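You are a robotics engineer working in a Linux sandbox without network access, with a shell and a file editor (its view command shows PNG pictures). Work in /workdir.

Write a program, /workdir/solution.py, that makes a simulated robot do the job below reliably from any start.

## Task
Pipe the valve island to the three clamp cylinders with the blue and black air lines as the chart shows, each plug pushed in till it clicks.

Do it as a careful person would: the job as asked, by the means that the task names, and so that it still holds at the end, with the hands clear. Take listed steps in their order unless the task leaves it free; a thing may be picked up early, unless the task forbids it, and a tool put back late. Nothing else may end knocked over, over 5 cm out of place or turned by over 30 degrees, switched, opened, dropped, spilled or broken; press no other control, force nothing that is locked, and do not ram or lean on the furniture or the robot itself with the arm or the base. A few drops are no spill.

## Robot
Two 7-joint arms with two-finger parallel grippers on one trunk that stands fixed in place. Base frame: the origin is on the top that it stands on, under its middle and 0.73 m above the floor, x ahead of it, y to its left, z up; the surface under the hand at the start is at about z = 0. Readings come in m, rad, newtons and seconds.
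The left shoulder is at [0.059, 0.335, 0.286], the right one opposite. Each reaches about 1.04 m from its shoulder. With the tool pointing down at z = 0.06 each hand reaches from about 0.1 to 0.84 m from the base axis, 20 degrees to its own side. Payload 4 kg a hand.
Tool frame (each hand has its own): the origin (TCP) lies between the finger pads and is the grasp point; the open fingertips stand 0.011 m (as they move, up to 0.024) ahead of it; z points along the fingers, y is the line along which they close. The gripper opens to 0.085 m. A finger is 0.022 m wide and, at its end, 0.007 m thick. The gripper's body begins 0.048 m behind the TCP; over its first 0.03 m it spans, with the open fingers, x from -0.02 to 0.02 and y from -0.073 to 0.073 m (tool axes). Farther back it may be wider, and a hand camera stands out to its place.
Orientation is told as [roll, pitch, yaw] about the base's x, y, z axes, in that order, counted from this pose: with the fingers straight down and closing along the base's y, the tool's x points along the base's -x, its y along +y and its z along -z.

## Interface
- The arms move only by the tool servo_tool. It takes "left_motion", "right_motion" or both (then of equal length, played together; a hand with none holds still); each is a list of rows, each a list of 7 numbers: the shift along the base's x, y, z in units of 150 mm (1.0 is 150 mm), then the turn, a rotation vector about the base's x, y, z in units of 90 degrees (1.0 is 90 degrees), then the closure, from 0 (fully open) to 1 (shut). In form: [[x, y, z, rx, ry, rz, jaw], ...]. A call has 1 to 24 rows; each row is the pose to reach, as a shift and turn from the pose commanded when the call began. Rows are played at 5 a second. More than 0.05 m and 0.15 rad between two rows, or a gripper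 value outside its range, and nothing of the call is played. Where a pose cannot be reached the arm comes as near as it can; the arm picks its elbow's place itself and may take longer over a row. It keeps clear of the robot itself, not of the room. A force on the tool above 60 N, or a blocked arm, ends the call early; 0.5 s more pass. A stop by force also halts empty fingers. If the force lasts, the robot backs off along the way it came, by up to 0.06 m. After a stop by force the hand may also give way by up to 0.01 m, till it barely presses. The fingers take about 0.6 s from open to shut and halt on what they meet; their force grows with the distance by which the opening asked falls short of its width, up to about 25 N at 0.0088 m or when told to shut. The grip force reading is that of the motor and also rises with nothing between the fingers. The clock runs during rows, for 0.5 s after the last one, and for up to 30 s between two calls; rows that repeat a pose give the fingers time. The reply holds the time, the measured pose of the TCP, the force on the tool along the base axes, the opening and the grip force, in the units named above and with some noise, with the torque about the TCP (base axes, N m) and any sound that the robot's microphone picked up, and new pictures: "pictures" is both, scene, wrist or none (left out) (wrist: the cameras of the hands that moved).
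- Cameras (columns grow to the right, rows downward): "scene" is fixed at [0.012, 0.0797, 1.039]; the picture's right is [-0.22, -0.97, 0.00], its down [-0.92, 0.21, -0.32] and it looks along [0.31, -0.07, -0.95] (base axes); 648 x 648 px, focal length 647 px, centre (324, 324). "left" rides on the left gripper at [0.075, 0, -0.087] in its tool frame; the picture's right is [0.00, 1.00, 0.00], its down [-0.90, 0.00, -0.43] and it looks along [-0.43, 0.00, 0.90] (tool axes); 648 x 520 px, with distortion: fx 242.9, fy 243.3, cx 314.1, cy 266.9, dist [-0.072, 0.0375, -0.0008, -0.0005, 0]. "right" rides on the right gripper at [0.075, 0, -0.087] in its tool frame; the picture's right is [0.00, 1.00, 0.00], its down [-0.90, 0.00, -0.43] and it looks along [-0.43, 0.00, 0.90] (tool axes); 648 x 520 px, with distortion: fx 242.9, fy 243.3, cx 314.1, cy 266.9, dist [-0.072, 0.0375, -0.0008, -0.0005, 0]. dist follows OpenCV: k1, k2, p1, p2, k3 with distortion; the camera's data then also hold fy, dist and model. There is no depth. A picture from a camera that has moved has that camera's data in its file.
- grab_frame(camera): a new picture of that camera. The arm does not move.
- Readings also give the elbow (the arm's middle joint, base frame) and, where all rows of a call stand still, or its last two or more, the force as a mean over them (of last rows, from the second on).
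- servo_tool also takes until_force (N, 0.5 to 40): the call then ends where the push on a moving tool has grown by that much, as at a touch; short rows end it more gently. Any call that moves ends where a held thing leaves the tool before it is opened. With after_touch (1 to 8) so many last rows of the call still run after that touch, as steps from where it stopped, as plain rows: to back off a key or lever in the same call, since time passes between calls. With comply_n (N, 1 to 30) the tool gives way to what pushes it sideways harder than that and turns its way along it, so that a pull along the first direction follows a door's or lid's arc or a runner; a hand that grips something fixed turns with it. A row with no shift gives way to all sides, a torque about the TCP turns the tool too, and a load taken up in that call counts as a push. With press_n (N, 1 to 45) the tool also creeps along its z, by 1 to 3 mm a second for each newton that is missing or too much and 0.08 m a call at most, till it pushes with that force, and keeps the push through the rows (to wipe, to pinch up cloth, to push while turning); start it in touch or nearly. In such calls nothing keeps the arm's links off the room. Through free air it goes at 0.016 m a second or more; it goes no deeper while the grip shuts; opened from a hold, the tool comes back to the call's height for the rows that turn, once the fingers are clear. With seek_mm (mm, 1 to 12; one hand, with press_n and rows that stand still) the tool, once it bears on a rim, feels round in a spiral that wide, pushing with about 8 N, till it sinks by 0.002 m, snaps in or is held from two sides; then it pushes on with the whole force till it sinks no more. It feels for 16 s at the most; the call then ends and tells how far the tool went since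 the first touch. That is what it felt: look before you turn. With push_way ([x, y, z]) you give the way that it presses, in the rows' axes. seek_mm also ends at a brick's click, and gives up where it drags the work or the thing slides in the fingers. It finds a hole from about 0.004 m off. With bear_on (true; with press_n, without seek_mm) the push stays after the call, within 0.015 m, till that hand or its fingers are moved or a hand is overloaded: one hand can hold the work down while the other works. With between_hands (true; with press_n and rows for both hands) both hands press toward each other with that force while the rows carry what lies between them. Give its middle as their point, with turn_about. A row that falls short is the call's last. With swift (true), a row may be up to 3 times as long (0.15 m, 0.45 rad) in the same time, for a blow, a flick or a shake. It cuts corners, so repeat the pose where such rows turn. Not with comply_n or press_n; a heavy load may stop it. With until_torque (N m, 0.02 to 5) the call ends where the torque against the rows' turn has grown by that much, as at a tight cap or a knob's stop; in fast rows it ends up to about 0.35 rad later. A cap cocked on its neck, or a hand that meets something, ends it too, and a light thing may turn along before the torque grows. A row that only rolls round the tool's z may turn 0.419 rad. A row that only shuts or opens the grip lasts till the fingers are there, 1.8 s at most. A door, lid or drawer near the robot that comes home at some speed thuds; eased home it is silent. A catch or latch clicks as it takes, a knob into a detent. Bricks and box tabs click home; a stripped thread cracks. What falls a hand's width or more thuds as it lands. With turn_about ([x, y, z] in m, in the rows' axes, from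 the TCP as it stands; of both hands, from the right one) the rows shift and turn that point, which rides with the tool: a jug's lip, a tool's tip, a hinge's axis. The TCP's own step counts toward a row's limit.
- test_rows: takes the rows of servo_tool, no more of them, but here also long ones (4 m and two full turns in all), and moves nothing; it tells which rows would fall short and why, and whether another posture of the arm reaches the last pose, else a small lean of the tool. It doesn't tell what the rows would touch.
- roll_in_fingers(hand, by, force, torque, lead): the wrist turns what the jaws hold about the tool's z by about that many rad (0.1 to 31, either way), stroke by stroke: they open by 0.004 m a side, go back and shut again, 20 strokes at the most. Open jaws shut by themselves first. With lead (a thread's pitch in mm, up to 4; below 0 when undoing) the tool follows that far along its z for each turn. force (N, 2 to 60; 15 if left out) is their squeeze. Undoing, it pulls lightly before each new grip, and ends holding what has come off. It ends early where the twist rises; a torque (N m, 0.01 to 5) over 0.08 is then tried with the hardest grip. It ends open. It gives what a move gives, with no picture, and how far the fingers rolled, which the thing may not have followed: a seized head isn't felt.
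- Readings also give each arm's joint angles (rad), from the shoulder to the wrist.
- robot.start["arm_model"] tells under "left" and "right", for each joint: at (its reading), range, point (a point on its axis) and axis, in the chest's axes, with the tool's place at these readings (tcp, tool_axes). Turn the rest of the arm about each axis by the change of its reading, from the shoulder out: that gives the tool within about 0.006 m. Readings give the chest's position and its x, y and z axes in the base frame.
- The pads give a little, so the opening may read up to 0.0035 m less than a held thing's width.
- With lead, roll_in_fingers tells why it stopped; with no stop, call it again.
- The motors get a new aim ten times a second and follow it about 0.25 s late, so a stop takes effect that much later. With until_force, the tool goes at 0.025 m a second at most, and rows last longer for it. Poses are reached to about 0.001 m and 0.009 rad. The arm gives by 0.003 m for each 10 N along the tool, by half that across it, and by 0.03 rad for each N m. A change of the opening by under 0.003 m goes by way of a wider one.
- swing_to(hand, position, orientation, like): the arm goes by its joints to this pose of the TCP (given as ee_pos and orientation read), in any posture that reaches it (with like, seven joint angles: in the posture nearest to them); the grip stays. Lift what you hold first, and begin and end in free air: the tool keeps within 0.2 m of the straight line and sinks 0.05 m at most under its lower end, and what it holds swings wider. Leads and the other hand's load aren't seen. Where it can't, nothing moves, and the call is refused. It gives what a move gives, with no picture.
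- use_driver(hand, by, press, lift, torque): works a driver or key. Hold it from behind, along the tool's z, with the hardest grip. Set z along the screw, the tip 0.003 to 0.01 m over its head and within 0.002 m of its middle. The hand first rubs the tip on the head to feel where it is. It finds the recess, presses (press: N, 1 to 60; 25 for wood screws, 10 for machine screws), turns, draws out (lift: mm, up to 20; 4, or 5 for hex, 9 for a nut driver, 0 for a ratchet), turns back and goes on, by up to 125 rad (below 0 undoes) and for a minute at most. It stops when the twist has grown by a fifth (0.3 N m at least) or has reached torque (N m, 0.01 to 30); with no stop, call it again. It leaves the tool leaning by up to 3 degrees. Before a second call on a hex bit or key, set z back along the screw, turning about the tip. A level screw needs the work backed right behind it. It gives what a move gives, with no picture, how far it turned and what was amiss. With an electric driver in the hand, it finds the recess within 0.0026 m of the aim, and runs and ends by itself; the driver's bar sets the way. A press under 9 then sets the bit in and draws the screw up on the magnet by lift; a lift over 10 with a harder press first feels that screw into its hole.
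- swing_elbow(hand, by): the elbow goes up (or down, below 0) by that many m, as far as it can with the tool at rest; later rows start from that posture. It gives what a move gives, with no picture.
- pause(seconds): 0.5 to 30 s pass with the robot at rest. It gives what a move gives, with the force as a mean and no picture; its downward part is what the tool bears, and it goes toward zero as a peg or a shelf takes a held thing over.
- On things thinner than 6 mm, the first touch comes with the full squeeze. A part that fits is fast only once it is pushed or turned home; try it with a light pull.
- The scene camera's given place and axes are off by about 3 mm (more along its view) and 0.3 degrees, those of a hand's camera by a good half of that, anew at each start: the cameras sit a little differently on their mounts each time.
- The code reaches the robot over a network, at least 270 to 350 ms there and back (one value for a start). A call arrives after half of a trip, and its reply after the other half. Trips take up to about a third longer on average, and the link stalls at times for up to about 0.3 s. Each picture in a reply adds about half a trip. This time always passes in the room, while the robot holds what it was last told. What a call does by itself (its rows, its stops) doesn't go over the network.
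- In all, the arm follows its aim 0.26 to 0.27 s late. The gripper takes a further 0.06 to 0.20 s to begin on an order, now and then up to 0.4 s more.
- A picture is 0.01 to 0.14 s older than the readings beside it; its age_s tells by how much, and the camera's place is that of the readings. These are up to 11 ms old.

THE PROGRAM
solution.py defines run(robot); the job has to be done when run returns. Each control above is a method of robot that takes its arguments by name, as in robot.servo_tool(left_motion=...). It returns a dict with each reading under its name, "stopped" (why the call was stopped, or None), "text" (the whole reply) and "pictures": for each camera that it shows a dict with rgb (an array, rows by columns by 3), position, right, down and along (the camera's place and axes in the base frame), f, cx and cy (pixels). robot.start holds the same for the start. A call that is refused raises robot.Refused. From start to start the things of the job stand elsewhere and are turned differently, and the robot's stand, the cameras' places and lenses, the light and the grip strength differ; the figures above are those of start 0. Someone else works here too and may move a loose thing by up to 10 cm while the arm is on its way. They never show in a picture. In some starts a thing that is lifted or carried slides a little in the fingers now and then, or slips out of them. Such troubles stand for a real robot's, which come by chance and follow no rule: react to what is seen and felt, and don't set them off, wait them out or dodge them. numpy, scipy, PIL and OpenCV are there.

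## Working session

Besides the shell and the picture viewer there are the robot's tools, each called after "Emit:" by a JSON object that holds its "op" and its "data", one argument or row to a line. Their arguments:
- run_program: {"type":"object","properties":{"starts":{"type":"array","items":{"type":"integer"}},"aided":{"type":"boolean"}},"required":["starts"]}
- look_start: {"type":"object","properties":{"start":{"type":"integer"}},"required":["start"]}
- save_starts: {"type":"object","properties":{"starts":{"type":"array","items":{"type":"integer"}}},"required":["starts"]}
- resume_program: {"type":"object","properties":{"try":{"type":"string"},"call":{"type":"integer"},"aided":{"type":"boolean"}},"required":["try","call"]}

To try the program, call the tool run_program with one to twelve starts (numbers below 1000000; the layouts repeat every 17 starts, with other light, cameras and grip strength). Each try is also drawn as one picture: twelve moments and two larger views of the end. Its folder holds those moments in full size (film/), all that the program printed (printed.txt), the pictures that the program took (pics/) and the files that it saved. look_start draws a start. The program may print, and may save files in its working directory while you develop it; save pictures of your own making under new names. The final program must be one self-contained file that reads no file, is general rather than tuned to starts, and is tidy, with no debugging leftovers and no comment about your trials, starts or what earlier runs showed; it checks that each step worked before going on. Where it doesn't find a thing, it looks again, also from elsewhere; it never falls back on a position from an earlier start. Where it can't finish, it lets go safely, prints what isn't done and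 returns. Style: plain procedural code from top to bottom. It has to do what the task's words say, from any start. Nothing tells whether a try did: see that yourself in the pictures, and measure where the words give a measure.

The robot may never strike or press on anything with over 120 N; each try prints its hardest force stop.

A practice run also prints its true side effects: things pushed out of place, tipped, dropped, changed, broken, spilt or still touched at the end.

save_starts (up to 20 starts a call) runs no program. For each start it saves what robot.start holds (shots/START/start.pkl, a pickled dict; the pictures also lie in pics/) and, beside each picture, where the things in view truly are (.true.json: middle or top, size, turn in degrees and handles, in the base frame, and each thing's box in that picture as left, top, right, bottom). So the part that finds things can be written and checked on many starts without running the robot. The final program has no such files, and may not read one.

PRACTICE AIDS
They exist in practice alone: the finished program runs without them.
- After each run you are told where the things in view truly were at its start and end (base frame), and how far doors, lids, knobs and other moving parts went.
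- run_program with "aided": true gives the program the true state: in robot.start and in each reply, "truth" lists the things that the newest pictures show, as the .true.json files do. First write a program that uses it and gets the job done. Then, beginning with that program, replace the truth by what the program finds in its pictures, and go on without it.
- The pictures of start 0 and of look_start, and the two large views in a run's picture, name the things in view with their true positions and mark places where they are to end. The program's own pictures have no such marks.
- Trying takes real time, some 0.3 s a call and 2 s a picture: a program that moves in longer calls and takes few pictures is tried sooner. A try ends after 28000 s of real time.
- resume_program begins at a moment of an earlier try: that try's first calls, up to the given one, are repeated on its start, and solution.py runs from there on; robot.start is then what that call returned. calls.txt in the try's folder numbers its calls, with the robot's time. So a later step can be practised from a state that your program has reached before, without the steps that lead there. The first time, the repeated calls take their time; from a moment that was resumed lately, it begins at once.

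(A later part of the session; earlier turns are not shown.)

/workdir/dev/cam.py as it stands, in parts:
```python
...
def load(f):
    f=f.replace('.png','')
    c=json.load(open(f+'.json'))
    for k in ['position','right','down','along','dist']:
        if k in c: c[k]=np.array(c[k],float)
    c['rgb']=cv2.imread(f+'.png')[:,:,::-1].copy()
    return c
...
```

```bash
cd /workdir; cat dev/p6_plug.py dev/p7_plan.py dev/main.py dev/debug.py
```

```text
def pulls_taut(cell, hand, anchor):
    """Whether the held plug is on the line that hangs from anchor: drawn away from there, that line gets taut."""
    root = root_of(cell, anchor) + 0.018 * UP
    ways = [np.array([-np.sin(slant), SIDE[hand] * np.cos(slant), 0.06]) for slant in np.arange(-0.5, 0.51, 0.1)]
    for away in sorted(ways, key=lambda way: way @ (root - tcp_of(cell, hand))):
        axes = tool_axes(np.arctan2(away[1], away[0]))
        start, end = root + (LINE_LENGTH - 0.04) * away, root + (LINE_LENGTH + 0.05) * away
        if (end[0] < cell["unit"][0] - 0.1 and all(has_room(cell, hand, p, axes, 0.016, 0.02) for p in (start, end))
                and postures(cell, hand, end, axes) and swing(cell, hand, start, axes)):
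            taut = not slide(cell, hand, end, step=0.004, until_force=3)
            note("taut", np.linalg.norm(tcp_of(cell, hand) - root), taut)
            slide(cell, hand, start)
            return taut
    return None


def gather(cell):
    """Brings two hands that hold the ends of a line in front of its sockets, without drawing the line taut."""
    middle = np.mean([socket_place(cell, socket)[1] for socket in cell["held"]])
    for hand in 2 * sorted(HANDS, key=lambda h: SIDE[h] * (middle - tcp_of(cell, h)[1])):
        other = SIDE[hand] * tcp_of(cell, OTHER[hand])[1]
        stand_by(cell, hand, SIDE[hand] * np.clip(SIDE[hand] * middle + 0.16, other + 0.28, other + 0.4))


# ---------------------------------------------------------------- plugging in

def seated_pose(cell, socket, grip):
    """The TCP and axes with which this grip holds its plug home in a socket, rolled as little as room allows; or None."""
    for roll in sorted(np.arange(-0.75, 0.76, 0.15), key=abs):
        axes = tool_axes(0, grip["tilt"], roll)
        home = socket_place(cell, socket) - (BODY_HALF, 0, 0) - axes @ grip["hold"]
        if all(has_room(cell, hand_for(socket), home + shift, axes, PLUG_OPENING, 0.001)
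               for shift in ((-0.004, 0, 0), BEFORE, ABOVE)) and postures(cell, hand_for(socket), home + BEFORE, axes):
            note("seat", socket, "tilt", round(np.degrees(grip["tilt"])), "roll", round(np.degrees(roll)))
            return home, axes
    return None


def line_up(cell, hand, place, axes):
    """Brings the TCP to within a hair of this place across the sockets' axis."""
    for _ in range(3):
        if np.abs(tcp_of(cell, hand) - place)[1:].max() > 0.0007:
            slide(cell, hand, place, axes)


def push(cell, hand):
    """Pushes the held plug ahead till it is stopped; True if it clicked."""
    slide(cell, hand, tcp_of(cell, hand) + (0.03, 0, 0), step=0.002, until_force=18)
    return heard(cell, "snap")


def grip_seated(cell, hand, home, axes):
    """Takes a fresh grip, well back, on a plug that sits in its socket; True if one is there."""
    slide(cell, hand, gap=PLUG_OPENING)
    slide(cell, hand, home - (0.0055, 0, 0), axes, step=0.02)
    slide(cell, hand, gap=0)
    return holds_plug(cell, hand)


def plug_in(cell, socket, grip):
    """Puts the held plug into a socket; True if it clicked. If not, the hand backs off with it.

    A stem that meets the rim is felt round for the hole only if a fresh grip has been tried before."""
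    hand, pose = hand_for(socket), seated_pose(cell, socket, grip)
    if pose is None:
        return False
    home, axes = pose
    make_way(cell, hand, home, axes)
    if not (swing(cell, hand, home + ABOVE, axes) and holds_plug(cell, hand)):
        return False
    slide(cell, hand, home + BEFORE, axes, step=0.02)
    unit, fit = fit_rings(look(cell, [hand]), cell["unit"], [socket], 0.005)
    note("ring", (unit - cell["unit"]) * 1000, fit)
    if fit > 0.4:
        home[1] += unit[1] - cell["unit"][1]
        cell["unit"][1] = unit[1]
    line_up(cell, hand, home + BEFORE, axes)
    slide(cell, hand, tcp_of(cell, hand) + (0.016, 0, 0), step=0.001, until_force=5)
    note("entry", (tcp_of(cell, hand) - home) * 1000, cell["now"][hand + "_ft_force"])
    clicked = heard(cell, "snap")
    if not clicked and holds_plug(cell, hand) and tcp_of(cell, hand)[0] > home[0] - 0.009:
        clicked = push(cell, hand)
        note("depth", (tcp_of(cell, hand) - home) * 1000, clicked)
    if not clicked and holds_plug(cell, hand) and tcp_of(cell, hand)[0] < home[0] - 0.005 and socket in cell["missed"]:
        slide(cell, hand, press_n=16, seek_mm=5, push_way=[1, 0, 0])
        clicked = heard(cell, "snap")
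        note("seek depth", (tcp_of(cell, hand) - home) * 1000, clicked)
    for _ in range(2):
        if not clicked and holds_plug(cell, hand) and tcp_of(cell, hand)[0] > home[0] - 0.005:
            clicked = grip_seated(cell, hand, home, axes) and push(cell, hand)
            note("home depth", (tcp_of(cell, hand) - home) * 1000, clicked)
    if not clicked:
        cell["missed"].add(socket)
        slide(cell, hand, home + BEFORE, step=0.01)
        slide(cell, hand, home + ABOVE)
    return clicked


def reach_for_seated(cell, socket):
    """Grips the plug in a socket and gives that grip; None, and the socket counts as free, if the fingers find none."""
    hand, hold = hand_for(socket), np.array([-GRIP_BACK, 0, 0.0185])
    cell["plugged"].remove(socket)
    home = socket_place(cell, socket) - (BODY_HALF, 0, 0) - DOWN @ hold
    make_way(cell, hand, home, DOWN)
    if not swing(cell, hand, home + (-0.0055, 0, 0.07), DOWN):
        cell["plugged"].add(socket)
        return None
    plug = dict(cell["expected"][socket], place=root_of(cell, socket)[:2] - (0.06, 0), yaw=0.0, sure=False)
    if grip_seated(cell, hand, home, DOWN):
        return {"tilt": 0.0, "hold": hold - (0.0055, 0, 0), "plug": plug}
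    cell["expected"][socket] = plug
    let_go(cell, hand)
    return None


def check_sockets(cell):
    """Feels for each fitted plug and pushes it home again, and notes the sockets that are empty."""
    cell["popped"] = False
    for socket in sorted(cell["plugged"], key=SOCKET_Y.get):
        if reach_for_seated(cell, socket):
            push(cell, hand_for(socket))
            cell["plugged"].add(socket)
            let_go(cell, hand_for(socket))


def unplug(cell, socket):
    """Draws the plug out of a socket again and keeps it in the hand."""
    hand, grip, popped = hand_for(socket), reach_for_seated(cell, socket), cell["popped"]
    if grip:
        slide(cell, hand, tcp_of(cell, hand) + BEFORE, step=0.004)
        slide(cell, hand, tcp_of(cell, hand) + ABOVE - BEFORE)
        cell["held"][socket], cell["popped"] = grip, popped


# ---------------------------------------------------------------- what to do next

def on_table_map(view, point):
    """Where a raised point shows on this view's map of the table."""
    ray = point - view["position"]
    return (view["position"] + ray * (BODY_FLAT - view["position"][2]) / ray[2])[:2]


def survey(cell):
    """Maps the table with the free hands' cameras, from a little elsewhere after a setback, and finds the loose plugs."""
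    (x, y), views = cell["unit"], look_out(cell, RANDOM.uniform(-0.04, 0.04, 2) * (cell["idle"] > 3))
    table = map_table(cell, views, (0.07, x + 0.1), (y - 0.5, cell["wall"]))
    if not cell["held"]:
        cell["table"] = table
    fixed = [on_table_map(view, root_of(cell, socket) + (0.012, 0, 0)) for view in views for socket in [*cell["plugged"], *cell["held"]]]
    return views, table, [plug for plug in find_plugs(table) if not among(plug["place"], fixed)]


def follow(table, plug, plugs):
    """Traces the tube from a plug to the others of its colour."""
    others = [other for other in plugs if other["colour"] == plug["colour"] and not among(other["place"], [plug["place"]])]
    return trace(table, plug["colour"], tail_of(plug), plug["yaw"] + np.pi, others)


def loose_end(colour, path):
    """The plug that would lie at the end of this path."""
    along = path[-1] - path[-4]
    return {"colour": colour, "place": path[-1], "yaw": np.arctan2(along[1], along[0]), "fit": FAINT_FIT}


def begin_line(cell):
    """Picks up one end of a loose line: lines near the unit first, before others hang over them."""
    _, table, plugs = survey(cell)
    rows = sorted((row for row in cell["chart"] if row[0] not in cell["plugged"]), key=lambda row: SOCKET_Y[row[0]] - SOCKET_Y[row[2]])
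    options = []
    for plug in plugs:
        row = next((row for row in rows if row[1] == plug["colour"]), None)
        if row is None:
            continue
        (score, path, found), *rest = follow(table, plug, plugs)
        mate = found or loose_end(plug["colour"], path)
        rival = max([s for s, _, other in rest if other and not among(other["place"], [mate["place"]])], default=-99)
        mate = dict(mate, sure=bool(found) and score > -22 and score > rival + 8)
        for socket, far_socket in ((row[0], row[2]), (row[2], row[0])):
            own, later = awkwardness(cell, hand_for(socket), plug), awkwardness(cell, hand_for(far_socket), mate)
            crosswise = SIDE[hand_for(socket)] * (plug["place"][1] - mate["place"][1]) < 0
            cost = (-4 * (path[:, 0].mean() + path[[0, -1], 0].max()) + 0.2 * own + 0.1 * min(later, 1.5) + crosswise + doubt(plug)
                    + 0.5 * setbacks(cell, plug["place"]) + 2 * clutter(table, plug) + 0.03 * max(0, -score - 20))
            options.append((cost, socket, far_socket, plug, mate, path, (round(own, 2), round(later, 2), round(score), round(rival))))
    options.sort(key=lambda option: option[0])
    note("first end", [(round(float(o[0]), 2), o[1], np.round(o[3]["place"], 3).tolist(), round(o[3]["fit"], 2), o[6]) for o in options[:3]])
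    show(cell, table, plugs, options and options[0][3], options and options[0][5])
    if not options:
        return
    _, socket, far_socket, plug, mate, *_ = options[0]
    grip = pick_plug(cell, hand_for(socket), plug)
    if grip:
        ends = [plug["place"], mate["place"]]
        cell["others"] = [other["place"] for other in plugs if other["fit"] > PLAIN_FIT and not among(other["place"], ends)]
        cell["held"][socket], cell["expected"][socket] = grip, grip["plug"]
        cell["expected"][far_socket] = dict(mate, sure=mate["sure"] and among(grip["plug"]["place"], ends))


def find_mate(cell, anchor, socket):
    """The table's map, and the likeliest loose end of the line that hangs from anchor."""
    expected, (views, table, plugs) = cell["expected"][socket], survey(cell)
    guesses = [dict(expected, fit=FAINT_FIT)]
    if anchor in cell["plugged"]:
        root = on_table_map(views[HANDS.index(hand_for(anchor))], root_of(cell, anchor))
        guesses.append(loose_end(expected["colour"], trace(table, expected["colour"], root, np.pi, [])[0][1]))
    options = []
    for plug in [plug for plug in plugs if plug["colour"] == expected["colour"]] + guesses:
        score, path, mate = follow(table, plug, plugs)[0]
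        cost = (among(plug["place"], cell["others"]) + 4 * min(np.linalg.norm(plug["place"] - expected["place"]), 0.25)
                + 0.03 * bool(mate) * max(0, score + 35) + doubt(plug) + 0.3 * setbacks(cell, plug["place"])
                + 2 * sum(among(plug["place"], [place]) for place in cell["strangers"])
                + 3 * (beyond_line(cell, anchor, plug["place"]) > 0.04))
        options.append((cost, plug, path, round(score)))
    options.sort(key=lambda option: option[0])
    note("second end", anchor, socket, expected["sure"], "near", expected["place"], [(round(float(o[0]), 2), np.round(o[1]["place"], 3).tolist(), round(o[1]["fit"], 2), o[3]) for o in options[:3]])
    show(cell, table, plugs, options[0][1], options[0][2])
    return table, options[0][1]


def fetch_mate(cell, anchor, socket):
    """Picks up the loose end of the line that hangs from anchor, or tows it clear if it can't be gripped where it lies."""
    hand, expected = hand_for(socket), cell["expected"][socket]
    table, plug = find_mate(cell, anchor, socket)
    if awkwardness(cell, hand, plug) == np.inf or setbacks(cell, plug["place"]) > 1:
        note("stuck", anchor)
        cell["setbacks"].append(plug["place"])
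        if anchor in cell["plugged"]:
            unplug(cell, anchor)
        if anchor in cell["held"]:
            cell["expected"][socket] = dict(tow(cell, table, OTHER[hand], plug), sure=False)
        return
    grip = pick_plug(cell, hand, plug)
    if grip is None:
        return
    loose = [s for valve, colour, cylinder in cell["chart"] for s in (valve, cylinder)
             if colour == plug["colour"] and s not in cell["plugged"] and s not in cell["held"]]
    sure = len(loose) == 1 or (expected["sure"] and among(grip["plug"]["place"], [expected["place"]]))
    if sure or pulls_taut(cell, hand, anchor) is not False:
        cell["held"][socket] = grip
    else:
        cell["strangers"] += [grip["plug"]["place"]] * (holds_plug(cell, hand) and (anchor in cell["plugged"] or holds_plug(cell, OTHER[hand])))
        lay_down(cell, hand, *grip["taken"])


def seat(cell, socket, anchor):
    """Plugs a held end in. One that doesn't go in is laid on a bare spot, to be gripped afresh."""
    hand, grip = hand_for(socket), cell["held"][socket]
    if anchor in cell["held"]:
        gather(cell)
    if plug_in(cell, socket, grip):
        cell["plugged"].add(socket)
        cell["setbacks"], cell["strangers"] = [], []
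        let_go(cell, hand)
    elif holds_plug(cell, hand):
        spot = bare_spot(cell, hand, grip, anchor)
        note("lay down", spot["place"])
        lay_down(cell, hand, *plug_grip(spot, grip["tilt"]))
        cell["expected"][socket] = dict(spot, sure=True)
    else:
        return
    del cell["held"][socket]


def note_slips(cell):
    """Expects a plug that has left the fingers on the table below them."""
    for socket in [socket for socket in cell["held"] if not holds_plug(cell, hand_for(socket))]:
        note("slipped", socket)
        place = np.minimum(tcp_of(cell, hand_for(socket))[:2], (cell["unit"][0] - 0.05, 1))
        cell["expected"][socket] = dict(cell["held"].pop(socket)["plug"], place=place, sure=False)
        let_go(cell, hand_for(socket))


def take_step(cell):
    """Does what comes next: both ends of a line are taken in hand, then one after the other is plugged in."""
    if cell["popped"] and not cell["held"]:
        check_sockets(cell)
    partner = {a: b for valve, _, cylinder in cell["chart"] for a, b in ((valve, cylinder), (cylinder, valve))}
    anchors = [s for s in cell["held"] or sorted(cell["plugged"]) if partner[s] not in cell["plugged"] and partner[s] not in cell["held"]]
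    if anchors:
        fetch_mate(cell, anchors[0], partner[anchors[0]])
    elif cell["held"]:
        socket = min(cell["held"])
        seat(cell, socket, partner[socket])
    else:
        begin_line(cell)
    note_slips(cell)


def get_bearings(cell):
    """Finds the wall and the unit, checks the cameras' mounts and reads the chart; True if all that worked."""
    seen = [[make_view(cell["now"], hand, CAMERA_MOUNT) for hand in HANDS]]
    cell["wall"], cell["unit"] = find_wall(seen[0][0]), find_unit(seen[0])
    x, y = cell["unit"]
    swing(cell, "left", *lookout(cell, "left"))
    swing(cell, "right", np.array([x - 0.04, y + 0.02, 0.36]), tool_axes(0, 0.6))
    seen.append(look(cell, HANDS))
    seen.append(look_out(cell))
    for hand, views in zip(HANDS, zip(*seen)):
        cell["mount"][hand] = fit_mount(views)
    views = [make_view(cell["now"], hand, cell["mount"][hand]) for hand in HANDS]
    cell["unit"] = find_unit(views)
    cell["chart"] = read_chart(cell, seen[1][1])
    note("bearings", cell["unit"], cell["wall"], cell["chart"] is not None, [np.round((cell["mount"][h] - CAMERA_MOUNT) * 1000, 1).tolist() for h in HANDS])
    return cell["chart"] is not None


def run(robot):
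    cell = {"robot": robot, "now": robot.start, "arms": robot.start.get("arm_model"), "jaw": dict.fromkeys(HANDS, 0.0),
            "mount": dict.fromkeys(HANDS, CAMERA_MOUNT), "plugged": set(), "held": {}, "expected": {}, "missed": set(),
            "popped": False, "setbacks": [], "strangers": [], "others": [], "idle": 0}
    if "_CELL" in globals():
        cell.update(_CELL)
    elif not get_bearings(cell):
        return
    for n in range(80):
        if (len(cell["plugged"]) == 12 and not cell["popped"]) or cell["idle"] > 12:
            break
        count = len(cell["plugged"])
        checkpoint(n, cell)
        take_step(cell)
        cell["idle"] = 0 if len(cell["plugged"]) > count else cell["idle"] + 1
        note("=== step", n, "plugged", len(cell["plugged"]), "held", list(cell["held"]))
    checkpoint(n, cell)
    for socket in list(cell["held"]):
        lay_down(cell, hand_for(socket), *plug_grip(bare_spot(cell, hand_for(socket), cell["held"][socket], None), cell["held"].pop(socket)["tilt"]))
    show(cell, *survey(cell)[1:], None, None)
    print("plugged", len(cell["plugged"]), "steps", n)
    verdict(cell)


# ---- debug wrapper (development only)
import pickle as _pk, time as _tm
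_run = run
_LOG = open("log.txt", "w")
_REPLIES = []
def note(*a):
    print(*[np.round(x, 4).tolist() if isinstance(x, (np.ndarray, float, np.floating)) else x for x in a], file=_LOG, flush=True)
_STEP = [0]
def checkpoint(n, cell):
    _STEP[0] = n
    _pk.dump({k: v for k, v in cell.items() if k not in ("robot", "now", "table")} | {"call": cell["robot"].n, "pic": cell["robot"].pic}, open("cell%02d.pkl" % n, "wb"))
def show(cell, table, plugs, plug, path):
    im = np.dstack([255 - 255 * table["black"], 255 - 255 * table["dark"], 255 - 255 * table["dark"]]).clip(0, 255).astype(np.uint8)
    f = lambda q: tuple((((q - table["origin"]) / 0.001 + .5))[::-1].astype(int).tolist())
    for p in plugs: cv2.arrowedLine(im, f(p["place"]), f(p["place"] + 0.035 * heading(p["yaw"])), (0, 0, 255) if p["fit"] > PLAIN_FIT else (0, 190, 255), 1)
    if plug:
        for q in path[::2]: cv2.circle(im, f(q), 2, (0, 200, 0), -1)
        cv2.circle(im, f(plug["place"]), 25, (0, 200, 0), 1)
    im = np.ascontiguousarray(im[::-1, ::-1])
    cv2.putText(im, "%d %s" % (_STEP[0], list(cell["held"])), (5, 25), 0, 0.8, (0, 0, 0), 2)
    cv2.imwrite("map%02d.png" % _STEP[0], im)
    note("survey call", cell["robot"].n)
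def verdict(cell):
    things = cell["now"].get("truth") or []
    out = []
    for t in things:
        if "line" in t["name"]: out.append([t["name"][:5]])
        elif "plug" in t["name"] and out:
            s = min(SOCKET_Y, key=lambda s: np.linalg.norm(socket_place(cell, s) - t["centre"]))
            out[-1].append(s if np.linalg.norm(socket_place(cell, s) - t["centre"]) < 0.012 else "-")
    good = [sorted(o[1:]) in [sorted([v, p]) for v, c, p in cell["chart"] if c in o[0]] for o in out if len(o) == 3]
    if things: print("lines right", sum(good), "of", len(good), "" if all(good) else out)
class _Robot:
    def __init__(s, r): s.r = r; s.start = r.start; s.Refused = r.Refused; s.n = 0; s.pic = 0
    def __getattr__(s, name):
        def f(**kw):
            t = _tm.time()
            try: rep = getattr(s.r, name)(**kw)
            except s.Refused as e:
                note("   REFUSED", name, str(e)[:300]); raise
            s.n += 1
            if name == "test_rows": return rep
            hs = [h for h in HANDS if kw.get("hand") == h or h + "_motion" in kw]
            extra = {k: v for k, v in rep.items() if k not in s.start and "allow" not in k and k != "truth" and "mean force" not in k and not k.startswith("stopped")}
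            opts = {k: v for k, v in kw.items() if k not in ("left_motion", "right_motion", "hand", "like", "position", "orientation", "pictures")}
            if rep.get("pictures"):
                s.pic += 1
                small = dict(rep); small["pictures"] = {c: {k: v for k, v in p.items() if k != "rgb"} for c, p in rep["pictures"].items()}
                small["pic"] = s.pic; small["call"] = s.n
                _REPLIES.append(small); _pk.dump(_REPLIES, open("replies.pkl", "wb"))
            note("  #%d" % s.n, "%.0fs" % rep["clock"], "(%.1f)" % (_tm.time() - t), name[:5], ("pic%d" % s.pic) if rep.get("pictures") else "", opts or "",
                 *["%s p%s o%s F%s g%.4f e%.2f" % (h[0], rep[h + "_ee_pos"], np.round(np.degrees(rep[h + "_orientation"])).astype(int).tolist(), rep[h + "_ft_force"], rep[h + "_finger_gap"], rep[h + "_elbow"][1]) for h in hs],
                 ("STOP " + rep["stopped"].replace("the force on the tool changed by as much as was asked", "FORCE").replace("stopped in ", "")[:60]) if rep["stopped"] else "", extra or "")
            return rep
        return f
def run(robot):
    _run(_Robot(robot))
```

```bash
cd /workdir; cat dev/p3_unit.py; cat dev/brief.sh dev/topv.py dev/closeups.py dev/lib.py dev/ev4.py dev/ev10.py; ls runs/019_start0 | head -50
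```

```text
# ---------------------------------------------------------------- the unit, the wall and the chart

def socket_place(cell, socket):
    return np.array([cell["unit"][0], cell["unit"][1] + SOCKET_Y[socket], SOCKET_Z])


def hand_for(socket):
    return "left" if socket.isdigit() else "right"


def root_of(cell, socket):
    """Where the tube leaves the plug for this socket, whether that sits in it or is still in the hand."""
    if socket not in cell["held"]:
        return socket_place(cell, socket) - (BODY_HALF + FERRULE_END, 0, 0)
    tcp, turn = tool_pose(cell["now"], hand_for(socket))
    return tcp + turn @ (cell["held"][socket]["hold"] + (FERRULE_END, 0, 0))


def fit_rings(views, unit, sockets, spread):
    """The unit's place near the given one that lays these sockets' blue rings on the pictures, and how well."""
    turns = np.linspace(0, 2 * np.pi, 16, endpoint=False)
    circle = np.column_stack([np.zeros(16), np.cos(turns), np.sin(turns)])
    middles = np.array([[0, SOCKET_Y[socket], SOCKET_Z] for socket in sockets])
    rings = [(middles[:, None] + radius * circle).reshape(-1, 3) for radius in (RING_RADIUS, 0.003, 0.0105)]
    blues = [cv2.GaussianBlur((v["rgb"][..., 2] - v["rgb"][..., 0]) / (v["rgb"].mean(axis=2) + 30), (0, 0), 0.8) for v in views]

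    def score(units):
        shifts = np.pad(units, ((0, 0), (0, 1)))[:, None]
        total = 0
        for view, blue in zip(views, blues):
            on, within, beyond = [sample(blue, project(view, shifts + ring)) for ring in rings]
            total = total + np.tanh(2 * (on - (within + beyond) / 2)).mean(axis=1)
        return total / len(views)

    return refine(score, unit, [spread, spread])


def find_unit(views):
    """The unit's place, from the cylinders' yellow caps and the sockets' rings; None if they don't show."""
    x, y, layers = top_view(views, (0.25, 0.75), (-0.65, 0.45), CAP_Z)
    caps = np.zeros((75, 281), np.float32)
    for middle in (53, 140, 227):
        caps[20:55, middle - 32:middle + 33] = 1
    yellow = np.max([seen * ((np.minimum(rgb[..., 0], 1.2 * rgb[..., 1]) - 1.3 * rgb[..., 2]) / 60).clip(0, 1)
                     for rgb, seen, _ in layers], axis=0)
    match = cv2.matchTemplate(yellow, caps - caps.mean(), cv2.TM_CCORR) / (caps.var() * caps.size)
    row, column = np.unravel_index(np.argmax(match), match.shape)
    if match[row, column] < 0.25:
        return None
    rated = []
    for slipped in np.clip([column - 87, column, column + 87], 0, match.shape[1] - 1):
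        unit, fit = fit_rings(views, [x[row + 20, 0] - CAP_BACK, y[0, slipped + 140]], list(SOCKET_Y), 0.012)
        rated.append((fit + 0.08 * match[row, slipped], unit))
    note("unit fits", [round(float(f[0]), 3) for f in rated])
    return max(rated, key=lambda found: found[0])[1]


def find_wall(view):
    """Where the table ends on the left: at the foot of a wall, or where this view ends."""
    x, y, [(rgb, seen, _)] = top_view([view], (view["tcp"][0] - 0.25, view["tcp"][0]), (view["tcp"][1], 0.9), 0.0)
    light = cv2.blur(np.log(rgb.mean(axis=2) + 10), (5, 9))
    both = seen[:, :-14] & seen[:, 14:]
    drop = np.quantile((light[:, :-14] - light[:, 14:]) * both, 0.4, axis=0)
    return y[0, 7 + np.argmax(drop)] if drop.max() > 0.08 else y[0, np.sum(both.mean(axis=0) > 0.7)]


def letter_shapes():
    """A, B and C as the chart prints them, at 1 mm a cell."""
    strokes = {"A": [[(2, 23), (12, 3), (22, 23)], [(6, 17), (18, 17)]],
               "B": [[(5, 3), (5, 22), (16, 22), (20, 18), (16, 12), (5, 12)], [(5, 3), (15, 3), (19, 7), (15, 12)]],
               "C": [[(20, 7), (13, 3), (6, 6), (4, 12), (6, 19), (13, 22), (20, 18)]]}
    shapes = {}
    for letter, lines in strokes.items():
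        shape = cv2.polylines(np.zeros((26, 25), np.float32), [np.array(line) for line in lines], False, 1, 3)
        shapes[letter] = cv2.GaussianBlur(shape, (0, 0), 1.2)
    return shapes


def read_chart(cell, view):
    """The chart's rows as (valve port, colour, cylinder port); None if the reading makes no sense."""
    up, across = np.meshgrid(np.arange(0.35, 0.07, -0.001), np.arange(0.14, -0.11, -0.001), indexing="ij")
    points = np.stack([cell["unit"][0] + CHART_FOOT + up * np.sin(CHART_LEAN), cell["unit"][1] + across,
                       up * np.cos(CHART_LEAN)], axis=-1)
    rgb = sample(view["rgb"], project(view, points))
    ink = 1 - rgb / (cv2.morphologyEx(rgb, cv2.MORPH_CLOSE, np.ones((13, 13), np.uint8)) + 1)
    middles = [round(18 + 35.4 * n) for n in range(6)]
    frames = np.zeros((214, 180), np.float32)
    for middle in middles:
        cv2.rectangle(frames, (40, middle - 14), (174, middle + 14), 1, 1)
        cv2.line(frames, (0, middle), (40, middle), 1, 4)
    match = cv2.matchTemplate(ink[..., 0].copy(), cv2.GaussianBlur(frames, (0, 0), 1.5), cv2.TM_CCOEFF)
    top, left = np.unravel_index(np.argmax(match), match.shape)
    chart = []
    for number, middle in enumerate(middles):
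        row = ink[top + middle - 16:top + middle + 17, left:]
        likeness = {letter: cv2.matchTemplate(row[:, 48:81, 0].copy(), shape, cv2.TM_CCOEFF_NORMED).max()
                    for letter, shape in letter_shapes().items()}
        long_word = row[8:25, 136:166, 0].mean() > 0.4 * row[8:25, 95:125, 0].mean()
        red, _, blue = row[14:19, 5:35].mean(axis=(0, 1))
        chart.append((str(number + 1), "blue" if blue < 0.7 * red else "black",
                      max(likeness, key=likeness.get) + (" OUT" if long_word else " IN")))
    sound = len({port for _, _, port in chart}) == 6 and [colour for _, colour, _ in chart].count("blue") == 3
    return chart if sound else None
#!/bin/bash
# the notes of a try without the calls
grep -v "^  #" runs/$1/log.txt | grep -v "^unit fits\|^close look \[(\|^ring" | sed 's/np.float64//g' | cut -c1-${2:-200}
exec(open('/workdir/dev/lib.py').read())
import re
# usage: topv.py scale cols run:step ...   rgb top view at that step's survey, with found plugs
def survey_calls(d):
    out={}; last=None
    for l in open(d+'/log.txt'):
        if l.startswith('survey call'): last=int(l.split()[-1])
        if l.startswith('=== step'):
            if last: out[int(l.split()[2])]=last
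            last=None
    if last: out[99]=last
    return out
def survey_of(d,n):
    cell=pickle.load(open(sorted(glob.glob(d+'/cell*.pkl'))[-1] if n==99 else d+'/cell%02d.pkl'%n,'rb'))
    r=with_rgb({r['call']:r for r in load_run(d)}[survey_calls(d)[n]]); cell['now']=r
    return cell,r,[make_view(r,h,cell['mount'][h]) for h in r['pictures']]
if __name__=='__main__':
  sc=float(sys.argv[1]); cols=int(sys.argv[2]); ims=[]
  for a in sys.argv[3:]:
    d,n=a.split(':'); cell,r,views=survey_of('/workdir/runs/'+d,int(n)); X,Y=cell['unit']
    xs,ys=(0.1,0.52),(Y-0.3,Y+0.6)
    x,y,layers=top_view(views,xs,ys,BODY_FLAT)
    rgb=np.where((layers[0][2]==0)[...,None],layers[0][0],layers[-1][0])
    im=cv2.resize(rgb[...,::-1].clip(0,255).astype(np.uint8),None,fx=sc,fy=sc,interpolation=cv2.INTER_CUBIC if sc>=1 else cv2.INTER_AREA)
    table=map_table(cell,views,xs,ys); f=lambda q: tuple((((q-table['origin'])/0.001+.5)*sc)[::-1].astype(int).tolist())
    ps=[p for p in find_plugs(table) if p['fit']>0.55]
    for p in ps: cv2.arrowedLine(im,f(p['place']+0.02*heading(p['yaw'])),f(p['place']+0.04*heading(p['yaw'])),(0,0,255),1)
    im=np.ascontiguousarray(im[::-1,::-1])
    for p in ps:
        u,v=f(p['place']); cv2.putText(im,'%d'%(100*p['fit']),(im.shape[1]-u-8,im.shape[0]-v-12),0,.35,(0,0,255),1)
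    cv2.putText(im,a,(3,14),0,0.5,(0,255,255),1); ims.append(im[:int(419*sc),:int(899*sc)])
  while len(ims)%cols: ims.append(ims[0]*0)
  cv2.imwrite('/workdir/v/a.png',np.vstack([np.hstack(ims[k:k+cols]) for k in range(0,len(ims),cols)]))
exec(open('/workdir/dev/lib.py').read())
import re
# usage: closeups.py run:call(of the ring look or any later call) ...  -> the close look before it
ims=[]
for a in sys.argv[1:]:
    d,n=a.split(':'); n=int(n)
    L=open(f'/workdir/runs/{d}/log.txt').read().split('\n')
    reps={r['call']:r for r in load_run('/workdir/runs/'+d)}
    cs=[int(re.search(r'#(\d+)',L[i-1]).group(1)) for i,l in enumerate(L) if l.startswith('close look')]
    c=max(k for k in cs if k<=n); r=reps[c]; h=list(r['pictures'])[0]
    im=cv2.imread(r['files'][h])[::-1,::-1][170:340,240:410]
    im=cv2.resize(im,None,fx=2.2,fy=2.2,interpolation=cv2.INTER_CUBIC); cv2.putText(im,a+' #%d'%c,(3,14),0,0.5,(0,255,255),1); ims.append(im)
while len(ims)%4: ims.append(ims[0]*0)
cv2.imwrite('/workdir/v/a.png',np.vstack([np.hstack(ims[k:k+4]) for k in range(0,len(ims),4)]))
import pickle,time,sys,json,glob,os
def note(*a): print(*[np.round(x, 4).tolist() if isinstance(x, (np.ndarray, float, np.floating)) else x for x in a])
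exec(''.join(open(f).read() for f in sorted(glob.glob('/workdir/dev/p[1-8]_*.py'))))
np.set_printoptions(suppress=True,linewidth=170,precision=4)
def load_run(d):
    """replies with pictures restored from pics/"""
    reps=pickle.load(open(d+'/replies.pkl','rb'))
    files={}
    for f in sorted(glob.glob(d+'/pics/*.png')):
        n,c=os.path.basename(f)[:-4].split('_'); files.setdefault(int(n),{})[c]=f
    keys=[k for k in sorted(files) if k>0]
    for r,k in zip(reps,keys):
        r['files']=files[k]
    return reps
def with_rgb(r):
    for c,p in r['pictures'].items():
        if 'rgb' not in p: p['rgb']=cv2.imread(r['files'][c])[...,::-1].copy()
    return r
def draw(table,plugs,paths=(),sc=1):
    im=np.dstack([255-255*table['black'],255-255*table['dark'],255-255*table['dark']]).clip(0,255).astype(np.uint8)
    im=cv2.resize(im,None,fx=sc,fy=sc)
    f=lambda q: tuple((((q-table['origin'])/0.001+.5)*sc)[::-1].astype(int).tolist())
    for k,path in enumerate(paths):
        col=[(0,200,0),(0,140,255),(200,0,200),(200,200,0),(0,0,255),(100,100,0)][k%6]
        for q in path[::2]: cv2.circle(im,f(q),1,col,-1)
    for p in plugs:
        cv2.arrowedLine(im,f(p['place']),f(p['place']+0.035*heading(p['yaw'])),(0,0,255),1)
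    return np.ascontiguousarray(im[::-1,::-1])
exec(open('/workdir/dev/lib.py').read())
def layout(k):
    st=pickle.load(open(f'/workdir/shots/{k}/start.pkl','rb'))
    plugs=[]
    for f in glob.glob(f'/workdir/shots/{k}/pics/*.true.json'):
        for t in json.load(open(f))['things']:
            if 'plug' in t['name'] and all(np.linalg.norm(np.array(t['centre'][:2])-p['c'])>0.003 for p in plugs):
                yaw=wrap(np.radians(t['yaw']+90)); c=np.array(t['centre'][:2])
                plugs.append(dict(c=c,yaw=yaw,colour=t['name'].split()[0],place=c-0.0065*heading(yaw)))
    X=0.426 if k in (6,7,8,11) else 0.476
    Y={4:-.073,3:-.123,6:-.123,11:-.123,15:-.123,2:-.223,8:-.223,12:-.223,14:-.273}.get(k,-.173)
    cell={'now':st,'arms':st['arm_model'],'unit':np.array([X,Y]),'wall':Y+0.7,'plugged':set()}
    return cell,plugs
if __name__=='__main__':
    cell,_=layout(0); print(np.round(cell['arms']['left']['range'],2))
    for k in range(17):
        cell,plugs=layout(k)
        X,Y=cell['unit']
        out=[]
        for p in sorted(plugs,key=lambda p:-p['place'][0]):
            hand='left' if p['yaw']>0 else 'right'
            pl,ax=plug_grip(p)
            span=np.linalg.norm(pl-WRIST*ax[:,2]-SHOULDER*(1,SIDE[hand],1)); cl=clearance(cell,pl+hand_outline(0.024)@ax.T)
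            if cl<0.003: out.append('U%s(d%d,y%d,a%d)'%(hand[0],(X-p['place'][0])*1000,(p['place'][1]-Y)*1000,np.degrees(p['yaw'])))
            elif span<0.26: out.append('S%s%d'%(hand[0],span*1000))
        print(k,len(plugs),' '.join(out))
exec(open('/workdir/dev/ev4.py').read().split("if __name__")[0])
import builtins
for k in range(17):
    cell,plugs=layout(k); cell.update(held={},setbacks=[])
    table={'origin':np.array([0,-1.]),'dark':np.zeros((600,2000),np.float32)}
    for p in plugs:
        hand='left' if p['yaw']>0 else 'right'
        a=awkwardness(cell,hand,p)
        if a>0.6:
            mates=[q for q in plugs if q['colour']==p['colour'] and 0.47<np.linalg.norm(q['place']-p['place'])<0.535]
            print(k,hand,round(a,2),p['place'].round(3),round(np.degrees(p['yaw'])),'d',round(cell['unit'][0]-p['place'][0],3),[m['place'].round(2).tolist() for m in mates])
            if a==np.inf and mates:
                now=dict(cell['now']); now[OTHER[hand]+'_ee_pos']=np.r_[mates[0]['place'],0.095]; cell['now']=now
                swing=lambda *a:False; make_way=lambda *a:None
                t=time.time(); tow(cell,table,OTHER[hand],p); print('   ',round(time.time()-t,1))
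calls.txt
cell00.pkl
cell01.pkl
cell02.pkl
cell03.pkl
cell04.pkl
cell05.pkl
cell06.pkl
cell07.pkl
cell08.pkl
cell09.pkl
cell10.pkl
cell11.pkl
cell12.pkl
cell13.pkl
cell14.pkl
cell15.pkl
cell16.pkl
cell17.pkl
cell18.pkl
cell19.pkl
cell20.pkl
cell21.pkl
cell22.pkl
cell23.pkl
cell24.pkl
cell25.pkl
cell26.pkl
cell27.pkl
cell28.pkl
cell29.pkl
cell30.pkl
cell31.pkl
cell32.pkl
cell33.pkl
cell34.pkl
cell35.pkl
cell36.pkl
cell37.pkl
cell38.pkl
cell39.pkl
cell40.pkl
cell41.pkl
cell42.pkl
cell43.pkl
cell44.pkl
cell45.pkl
cell46.pkl
cell47.pkl
film
```

View /workdir/start0/pics/000_scene.png

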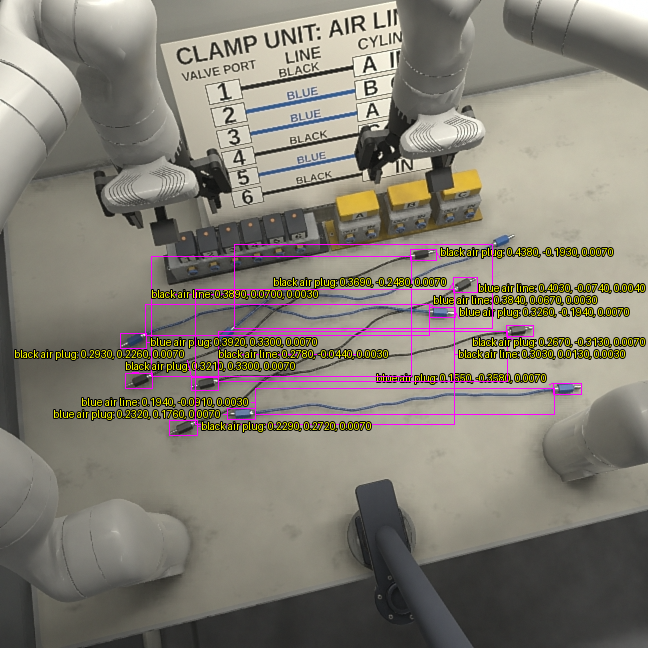

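```bash
cd /workdir; grep -n -B12 -A14 "calm" dev/old18/p7_plan.py | head -80; python3 -c "
import pickle,numpy as np
st=pickle.load(open('shots/0/start.pkl','rb'));print(np.round(st['arm_model']['left']['range'],2).tolist(), np.round(st['arm_model']['right']['range'],2).tolist())"; dev/brief.sh 019_start0 170 | head -70
```

```text
60-            options.append((cost, {"socket": socket, "anchor": None, "plug": plug, "leaves": leaves,
61-                                   "path": path, "info": (round(own, 2), round(later, 2), round(score), round(rival)),  # DEBUG
62-                                   "mate": mate if later > TOW_COST else None}))
63-    options.sort(key=lambda option: option[0])
64-    note("first end", [(round(float(c), 2), o["socket"], np.round(o["plug"]["place"], 3).tolist(), round(o["plug"]["fit"], 2), o["info"]) for c, o in options[:3]])
65-    return options[0][1] if options and options[0][0] < np.inf else None
66-
67-
68-def second_end(cell, views, table, plugs, colour, anchor, socket):
69-    """The loose end of the line that hangs from anchor: the plug that belongs to no other line."""
70-    begun, plugs = cell["begun"], [plug for plug in plugs if plug["colour"] == colour]
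71-    loose = sum(c == colour and s not in cell["plugged"] for valve, c, port in cell["chart"] for s in (valve, port))
72:    calm = len(begun["others"]) == loose - 1 and all(among(other, [p["place"] for p in plugs]) for other in begun["others"])
73-    root = on_table_map(views[HANDS.index(hand_for(anchor))], root_of(cell, anchor))
74-    options = []
75-    for plug in plugs + [loose_end(colour, trace(table, colour, root, np.pi, [])[0][1])]:
76-        score, path, mate = follow(table, plug, plugs)[0]
77-        known = among(plug["place"], begun["others"])
78-        cost = (known + 4 * min(np.linalg.norm(plug["place"] - begun["near"]), 0.25) + 0.03 * bool(mate) * max(0, score + 35)
79-                + doubt(cell, plug) + 2 * sum(among(plug["place"], [place]) for place in cell["strangers"])
80-                + 3 * (beyond_line(cell, anchor, plug["place"]) > 0.04))
81-        leaves = {"near": plug["place"], "others": other_places(plugs, colour, [plug["place"]]), "sure": True}
82-        options.append((cost, {"socket": socket, "anchor": anchor, "plug": plug, "leaves": leaves, "mate": None,
83-                               "path": path, "info": round(score),  # DEBUG
84:                               "sure": loose == 1 or (begun["sure"] and calm and not known)}))
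85-    options.sort(key=lambda option: option[0])
86:    note("second end", anchor, socket, "calm", calm, begun["sure"], "near", begun["near"], [(round(float(c), 2), np.round(o["plug"]["place"], 3).tolist(), round(o["plug"]["fit"], 2), o["sure"], o["info"]) for c, o in options[:3]])
87-    return options[0][1]
88-
89-
90-def next_end(cell, views):
91-    """Maps the table and picks the end to work on: that of a half-fitted line, or else one of a new line."""
92-    x, y = cell["unit"]
93-    table = map_table(cell, views, (0.07, x + 0.1), (y - 0.5, cell["wall"]))
94-    seated = [on_table_map(views[HANDS.index(hand_for(s))], socket_place(cell, s) - (0.02, 0, 0)) for s in cell["plugged"]]
95-    plugs = [plug for plug in find_plugs(table) if not among(plug["place"], seated)]
96-    for valve, colour, cylinder in cell["chart"]:
97-        for anchor, socket in ((valve, cylinder), (cylinder, valve)):
98-            if anchor in cell["plugged"] and socket not in cell["plugged"]:
99-                return table, plugs, second_end(cell, views, table, plugs, colour, anchor, socket)
100-    rows = [row for row in cell["chart"] if row[0] not in cell["plugged"]]
[[-3.05, 3.05], [-2.2, 2.2], [-3.05, 3.05], [0.03, 2.53], [-3.05, 3.05], [-2.04, 2.04], [-3.05, 3.05]] [[-3.05, 3.05], [-2.2, 2.2], [-3.05, 3.05], [0.03, 2.53], [-3.05, 3.05], [-2.04, 2.04], [-3.05, 3.05]]
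bearings [0.4752, -0.172] 0.5267 True [[0.2, -0.4, 1.5], [2.1, -1.5, -1.3]]
first end [(-3.31, 'A OUT', [0.432, -0.331], 0.93, ((0.0), (0.0), -6, -44)), (-3.23, '6', [0.322, 0.325], 0.9, ((0.0), (0.65), -5, -33)), (-3.23, '3', [0.368, 0.172], 0.8
survey call 6
hover right [0.4321, -0.3315] -77 tilt 0 lean 0
grip 0 0 hold [-2.4868, -0.0, 18.0839] off [0.6179, -1.0532, -0.3158] 0.0161
=== step 0 plugged 0 held ['A OUT']
second end A OUT 3 True near [0.3678, 0.1725] [(0.0, [0.367, 0.174], 0.88, -20), (1.35, [0.368, 0.172], 0.45, -20), (1.41, [0.403, 0.102], 0.5, -32)]
survey call 13
hover left [0.3674, 0.1736] 120 tilt 0 lean 0
grip 0 0 hold [-4.4198, 0.0, 20.3096] off [0.6443, -0.7389, 1.8842] 0.0159
=== step 1 plugged 0 held ['A OUT', '3']
seat 3 tilt 0 roll 0
entry [-12.8162, -0.8179, 0.3904] [-0.4, 1.1, -1.2]
lay down [0.3, 0.2568]
=== step 2 plugged 0 held ['A OUT']
second end A OUT 3 True near [0.3, 0.2568] [(0.68, [0.296, 0.263], 0.92, -13), (1.44, [0.231, 0.169], 0.93, -32), (1.96, [0.3, 0.257], 0.45, -15)]
survey call 34
hover left [0.2964, 0.2635] 87 tilt 5 lean 0
grip 5 0 hold [-2.5428, 0.0, 20.3022] off [1.0258, 0.8435, 0.7184] 0.0161
=== step 3 plugged 0 held ['A OUT', '3']
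seat 3 tilt 5 roll 0
entry [-10.0334, 0.8117, -0.2034] [-0.2, -0.1, 0.4]
seek depth [-1.5334, -0.0883, 3.8966] False
home depth [1.5666, -0.0883, -0.4034] True
=== step 4 plugged 1 held ['A OUT']
seat A OUT tilt 0 roll 0
entry [-10.6492, 0.4683, -0.0839] [-0.4, -0.2, 0.3]
lay down [0.32, -0.3022]
=== step 5 plugged 1 held []
second end 3 A OUT True near [0.32, -0.3022] [(0.01, [0.319, -0.3], 0.9, -14), (1.35, [0.32, -0.302], 0.45, -14), (1.46, [0.31, -0.277], 0.45, -15)]
survey call 69
hover right [0.3186, -0.3004] -72 tilt 0 lean 0
grip 0 0 hold [-2.65, -0.0, 18.9115] off [0.692, -0.5537, 0.4842] 0.0156
=== step 6 plugged 1 held ['A OUT']
seat A OUT tilt 0 roll 0
entry [-7.886, 0.0637, 0.3885] [-4.5, 0.2, -0.7]
depth [1.714, 0.0637, -0.2115] True
=== step 7 plugged 2 held []
first end [(-3.23, '6', [0.321, 0.326], 0.89, ((0.0), (0.65), -6, -33)), (-3.17, 'B IN', [0.438, -0.185], 0.92, ((0.65), (0.0), -5, -36)), (-3.12, '5', [0.393, 0.325], 0.
survey call 84
hover left [0.3214, 0.3258] 102 tilt 0 lean 0
grip 0 0 hold [-3.6936, -0.0, 17.2266] off [-0.0628, -0.3488, -1.2158] 0.016
=== step 8 plugged 2 held ['6']
second end 6 B IN True near [0.4381, -0.1846] [(0.03, [0.437, -0.177], 0.92, -18), (1.33, [0.434, -0.162], 0.47, -94), (1.33, [0.434, -0.162], 0.47, -25)]
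survey call 91
hover right [0.4372, -0.1767] -83 tilt 5 lean 10
grip 5 10 hold [-3.546, -0.0, 22.2709] off [0.7898, 0.4253, 0.1109] 0.0153
=== step 9 plugged 2 held ['6', 'B IN']
seat 6 tilt 0 roll 0
entry [-8.4424, -0.0743, 0.2734] [1.3, -0.2, 0.2]
depth [0.6576, -0.2743, 0.2734] True
=== step 10 plugged 3 held ['B IN']
seat B IN tilt 5 roll 0
entry [-7.9624, -0.8711, 1.0229] [2.0, -0.3, -2.1]
depth [0.2376, -0.7711, 1.0229] True
=== step 11 plugged 4 held []
first end [(-3.11, '5', [0.393, 0.325], 0.93, ((0.0), (0.0), -9, -18)), (-3.1, 'C OUT', [0.328, -0.187], 0.78, ((0.0), (0.0), -9, -48)), (-2.58, 'A IN', [0.367, -0.24], 0
survey call 120
hover left [0.3927, 0.3247] 106 tilt 0 lean 0
grip 0 0 hold [-2.9724, -0.0, 18.3213] off [-0.8599, 0.143, -0.1158] 0.0158
=== step 12 plugged 4 held ['5']
second end 5 C OUT True near [0.3279, -0.1869] [(0.01, [0.329, -0.184], 0.78, -15), (1.32, [0.36, -0.077], 0.55, -26), (1.32, [0.36, -0.077], 0.55, -28)]
survey call 127
hover right [0.3287, -0.184] -104 tilt 0 lean 0
grip 0 0 hold [-4.3685, -0.0, 23.0842] off [1.0841, 0.5621, 4.6842] 0.0155
pick failed [0.9841, -0.9379, 31.5842] 0.0004
=== step 13 plugged 4 held ['5']
second end 5 C OUT True near [0.3279, -0.1869] [(0.31, [0.328, -0.185], 0.78, -15), (1.37, [0.359, -0.077], 0.54, -26), (1.37, [0.359, -0.077], 0.54, -28)]
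survey call 138
hover right [0.3279, -0.1847] -107 tilt 0 lean 0
```

```bash
cd /workdir; awk '/=== step 25/{f=1} f{print} /=== step 26/{exit}' runs/019_start16/log.txt | cut -c1-220 | tail -22; grep -h "^entry\|^depth\|^seek depth\|^home depth" runs/019_start*/log.txt | awk '{print $1,$2,$3,$NF}' | tr -d '[],' | awk '{ if($1=="entry") printf "\n%s", $2; else if ($1=="depth") printf " d%s%s", $2, $NF; else printf " %s%s%s", $1,$3,$NF}' | tr '\n' ';' | cut -c1-2500
```

```text
=== step 25 plugged 7 held []
  #258 621s (0.9) swing   r p[0.3051, -0.2325, 0.3206] o[0, 0, -8] F[0.2, -0.3, 0.1] g0.0260 e-0.36  
  #259 622s (2.1) servo pic43  l p[0.3051, 0.1886, 0.3207] o[0, 0, 8] F[-1.0, -0.4, 0.6] g0.0851 e0.34 r p[0.3054, -0.2322, 0.3202] o[0, 0, -8] F[0.2, -0.3, 0.5] g0.0848 e-0.35  
second end 1 A IN False near [0.4254, -0.1051] [(0.79, [0.281, 0.031], 0.73, -37), (1.58, [0.282, 0.012], 0.55, -42), (1.65, [0.282, 0.012], 0.55, -33)]
survey call 259
hover right [0.2812, 0.0312] -115 tilt 0 lean 0
  #260 626s (1.3) swing   l p[0.3454, 0.2949, 0.3598] o[0, 0, 52] F[-0.8, -0.2, -0.8] g0.0851 e0.33  
  #261 635s (3.5) swing   r p[0.2826, 0.0342, 0.0807] o[0, 0, -115] F[-0.3, -0.5, 0.2] g0.0848 e-0.14  
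  #262 636s (1.8) servo pic44  r p[0.2827, 0.0343, 0.0809] o[0, 0, -115] F[-0.8, 0.5, -0.5] g0.0242 e-0.14  
close look [([0.6, 3.1], 14, 0.64, 0.03)]
  #263 638s (0.8) swing   r p[0.2829, 0.0381, 0.0803] o[0, 0, -100] F[0.6, 0.0, -0.4] g0.0242 e-0.15  
  #264 640s (1.2) servo   r p[0.2821, 0.0386, 0.0387] o[0, 0, -100] F[0.3, 0.1, 0.0] g0.0242 e-0.12  
  #265 641s (2.7) servo  {'until_force': 9} r p[0.2828, 0.0393, 0.0272] o[0, 0, -100] F[-0.9, 0.6, 3.5] g0.0242 e-0.12  
  #266 643s (2.8) servo   r p[0.2828, 0.0391, 0.0274] o[0, 0, -100] F[-0.3, -0.7, 2.7] g0.0038 e-0.12  
pick failed [0.251, 0.7954, 1.9842] 0.0038
  #267 644s (3.4) servo   r p[0.2826, 0.0395, 0.0272] o[0, 0, -100] F[-1.1, 1.0, 2.9] g0.0253 e-0.12  
  #268 646s (1.8) servo   r p[0.2832, 0.0387, 0.1071] o[0, 0, -100] F[0.7, 0.2, -0.5] g0.0253 e-0.16  
=== step 26 plugged 7 held []
;-12.8162;-10.0334 seek-1.5334False home1.5666True;-10.6492;-7.886 d1.714True;-8.4424 d0.6576True;-7.9624 d0.2376True;-10.7636;-11.082 seek2.018True;-11.0406;-8.6649 d1.5351True;-13.4651;-7.1668 d0.8332True;-7.4723 d1.0277True;-6.2954 d1.2046True;-6.1346 d0.9654True;-8.1734 d1.4266True;-6.0053 d2.0947True;-7.396 d0.604True;-12.3427;-7.1342 d2.6658True;-11.3832;-10.1019 seek-1.9019False home-0.1019True;-5.2752 d4.2248True;-5.893 d-0.693False home-5.293False;-7.2957 d3.1043True;-6.5077 d1.6923True;-8.0931 d2.5069True;-10.8132;-10.4848 seek-0.3848False home-1.6848True;-13.385;-6.4418 d3.1582False home1.2582False home-2.8418False;-11.9617 seek-1.0617False home-6.0617False;-13.6131 seek1.0869True;-8.2113 d-4.5113False home-0.7113False;-12.2131 seek1.2869True;-10.0222 seek-1.2222False home-3.7222False home-0.1222True;-13.6388;-6.4083 d1.8917True;-5.675 d2.125True;-8.3218 d2.6782True;-7.2247 d3.1753True;-8.5508 d1.2492True;-12.907;-11.9934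 seek2.7066True;-12.0801;-7.6443 d2.1557True;-9.7589;-8.2144 d1.2856True;-8.6149 d1.0851True;-6.0032 d1.8968True;-7.8008 d0.5992True;-7.9103 d1.6897True;-10.6017;-7.9077 d1.7923True;-8.7137 d0.6863True;-8.5232 d2.4768False home-3.9232True;-7.6986 d0.4014True;-6.6754 d0.5246True;-11.9731;-11.0524 seek1.6476True;-7.6863 d1.8137True;-6.7144 d0.8856True;-10.8113;-7.9989 d2.3011True;-6.2239 d1.0761True;-12.5925;-9.6497 seek-0.4497False home0.1503False
```

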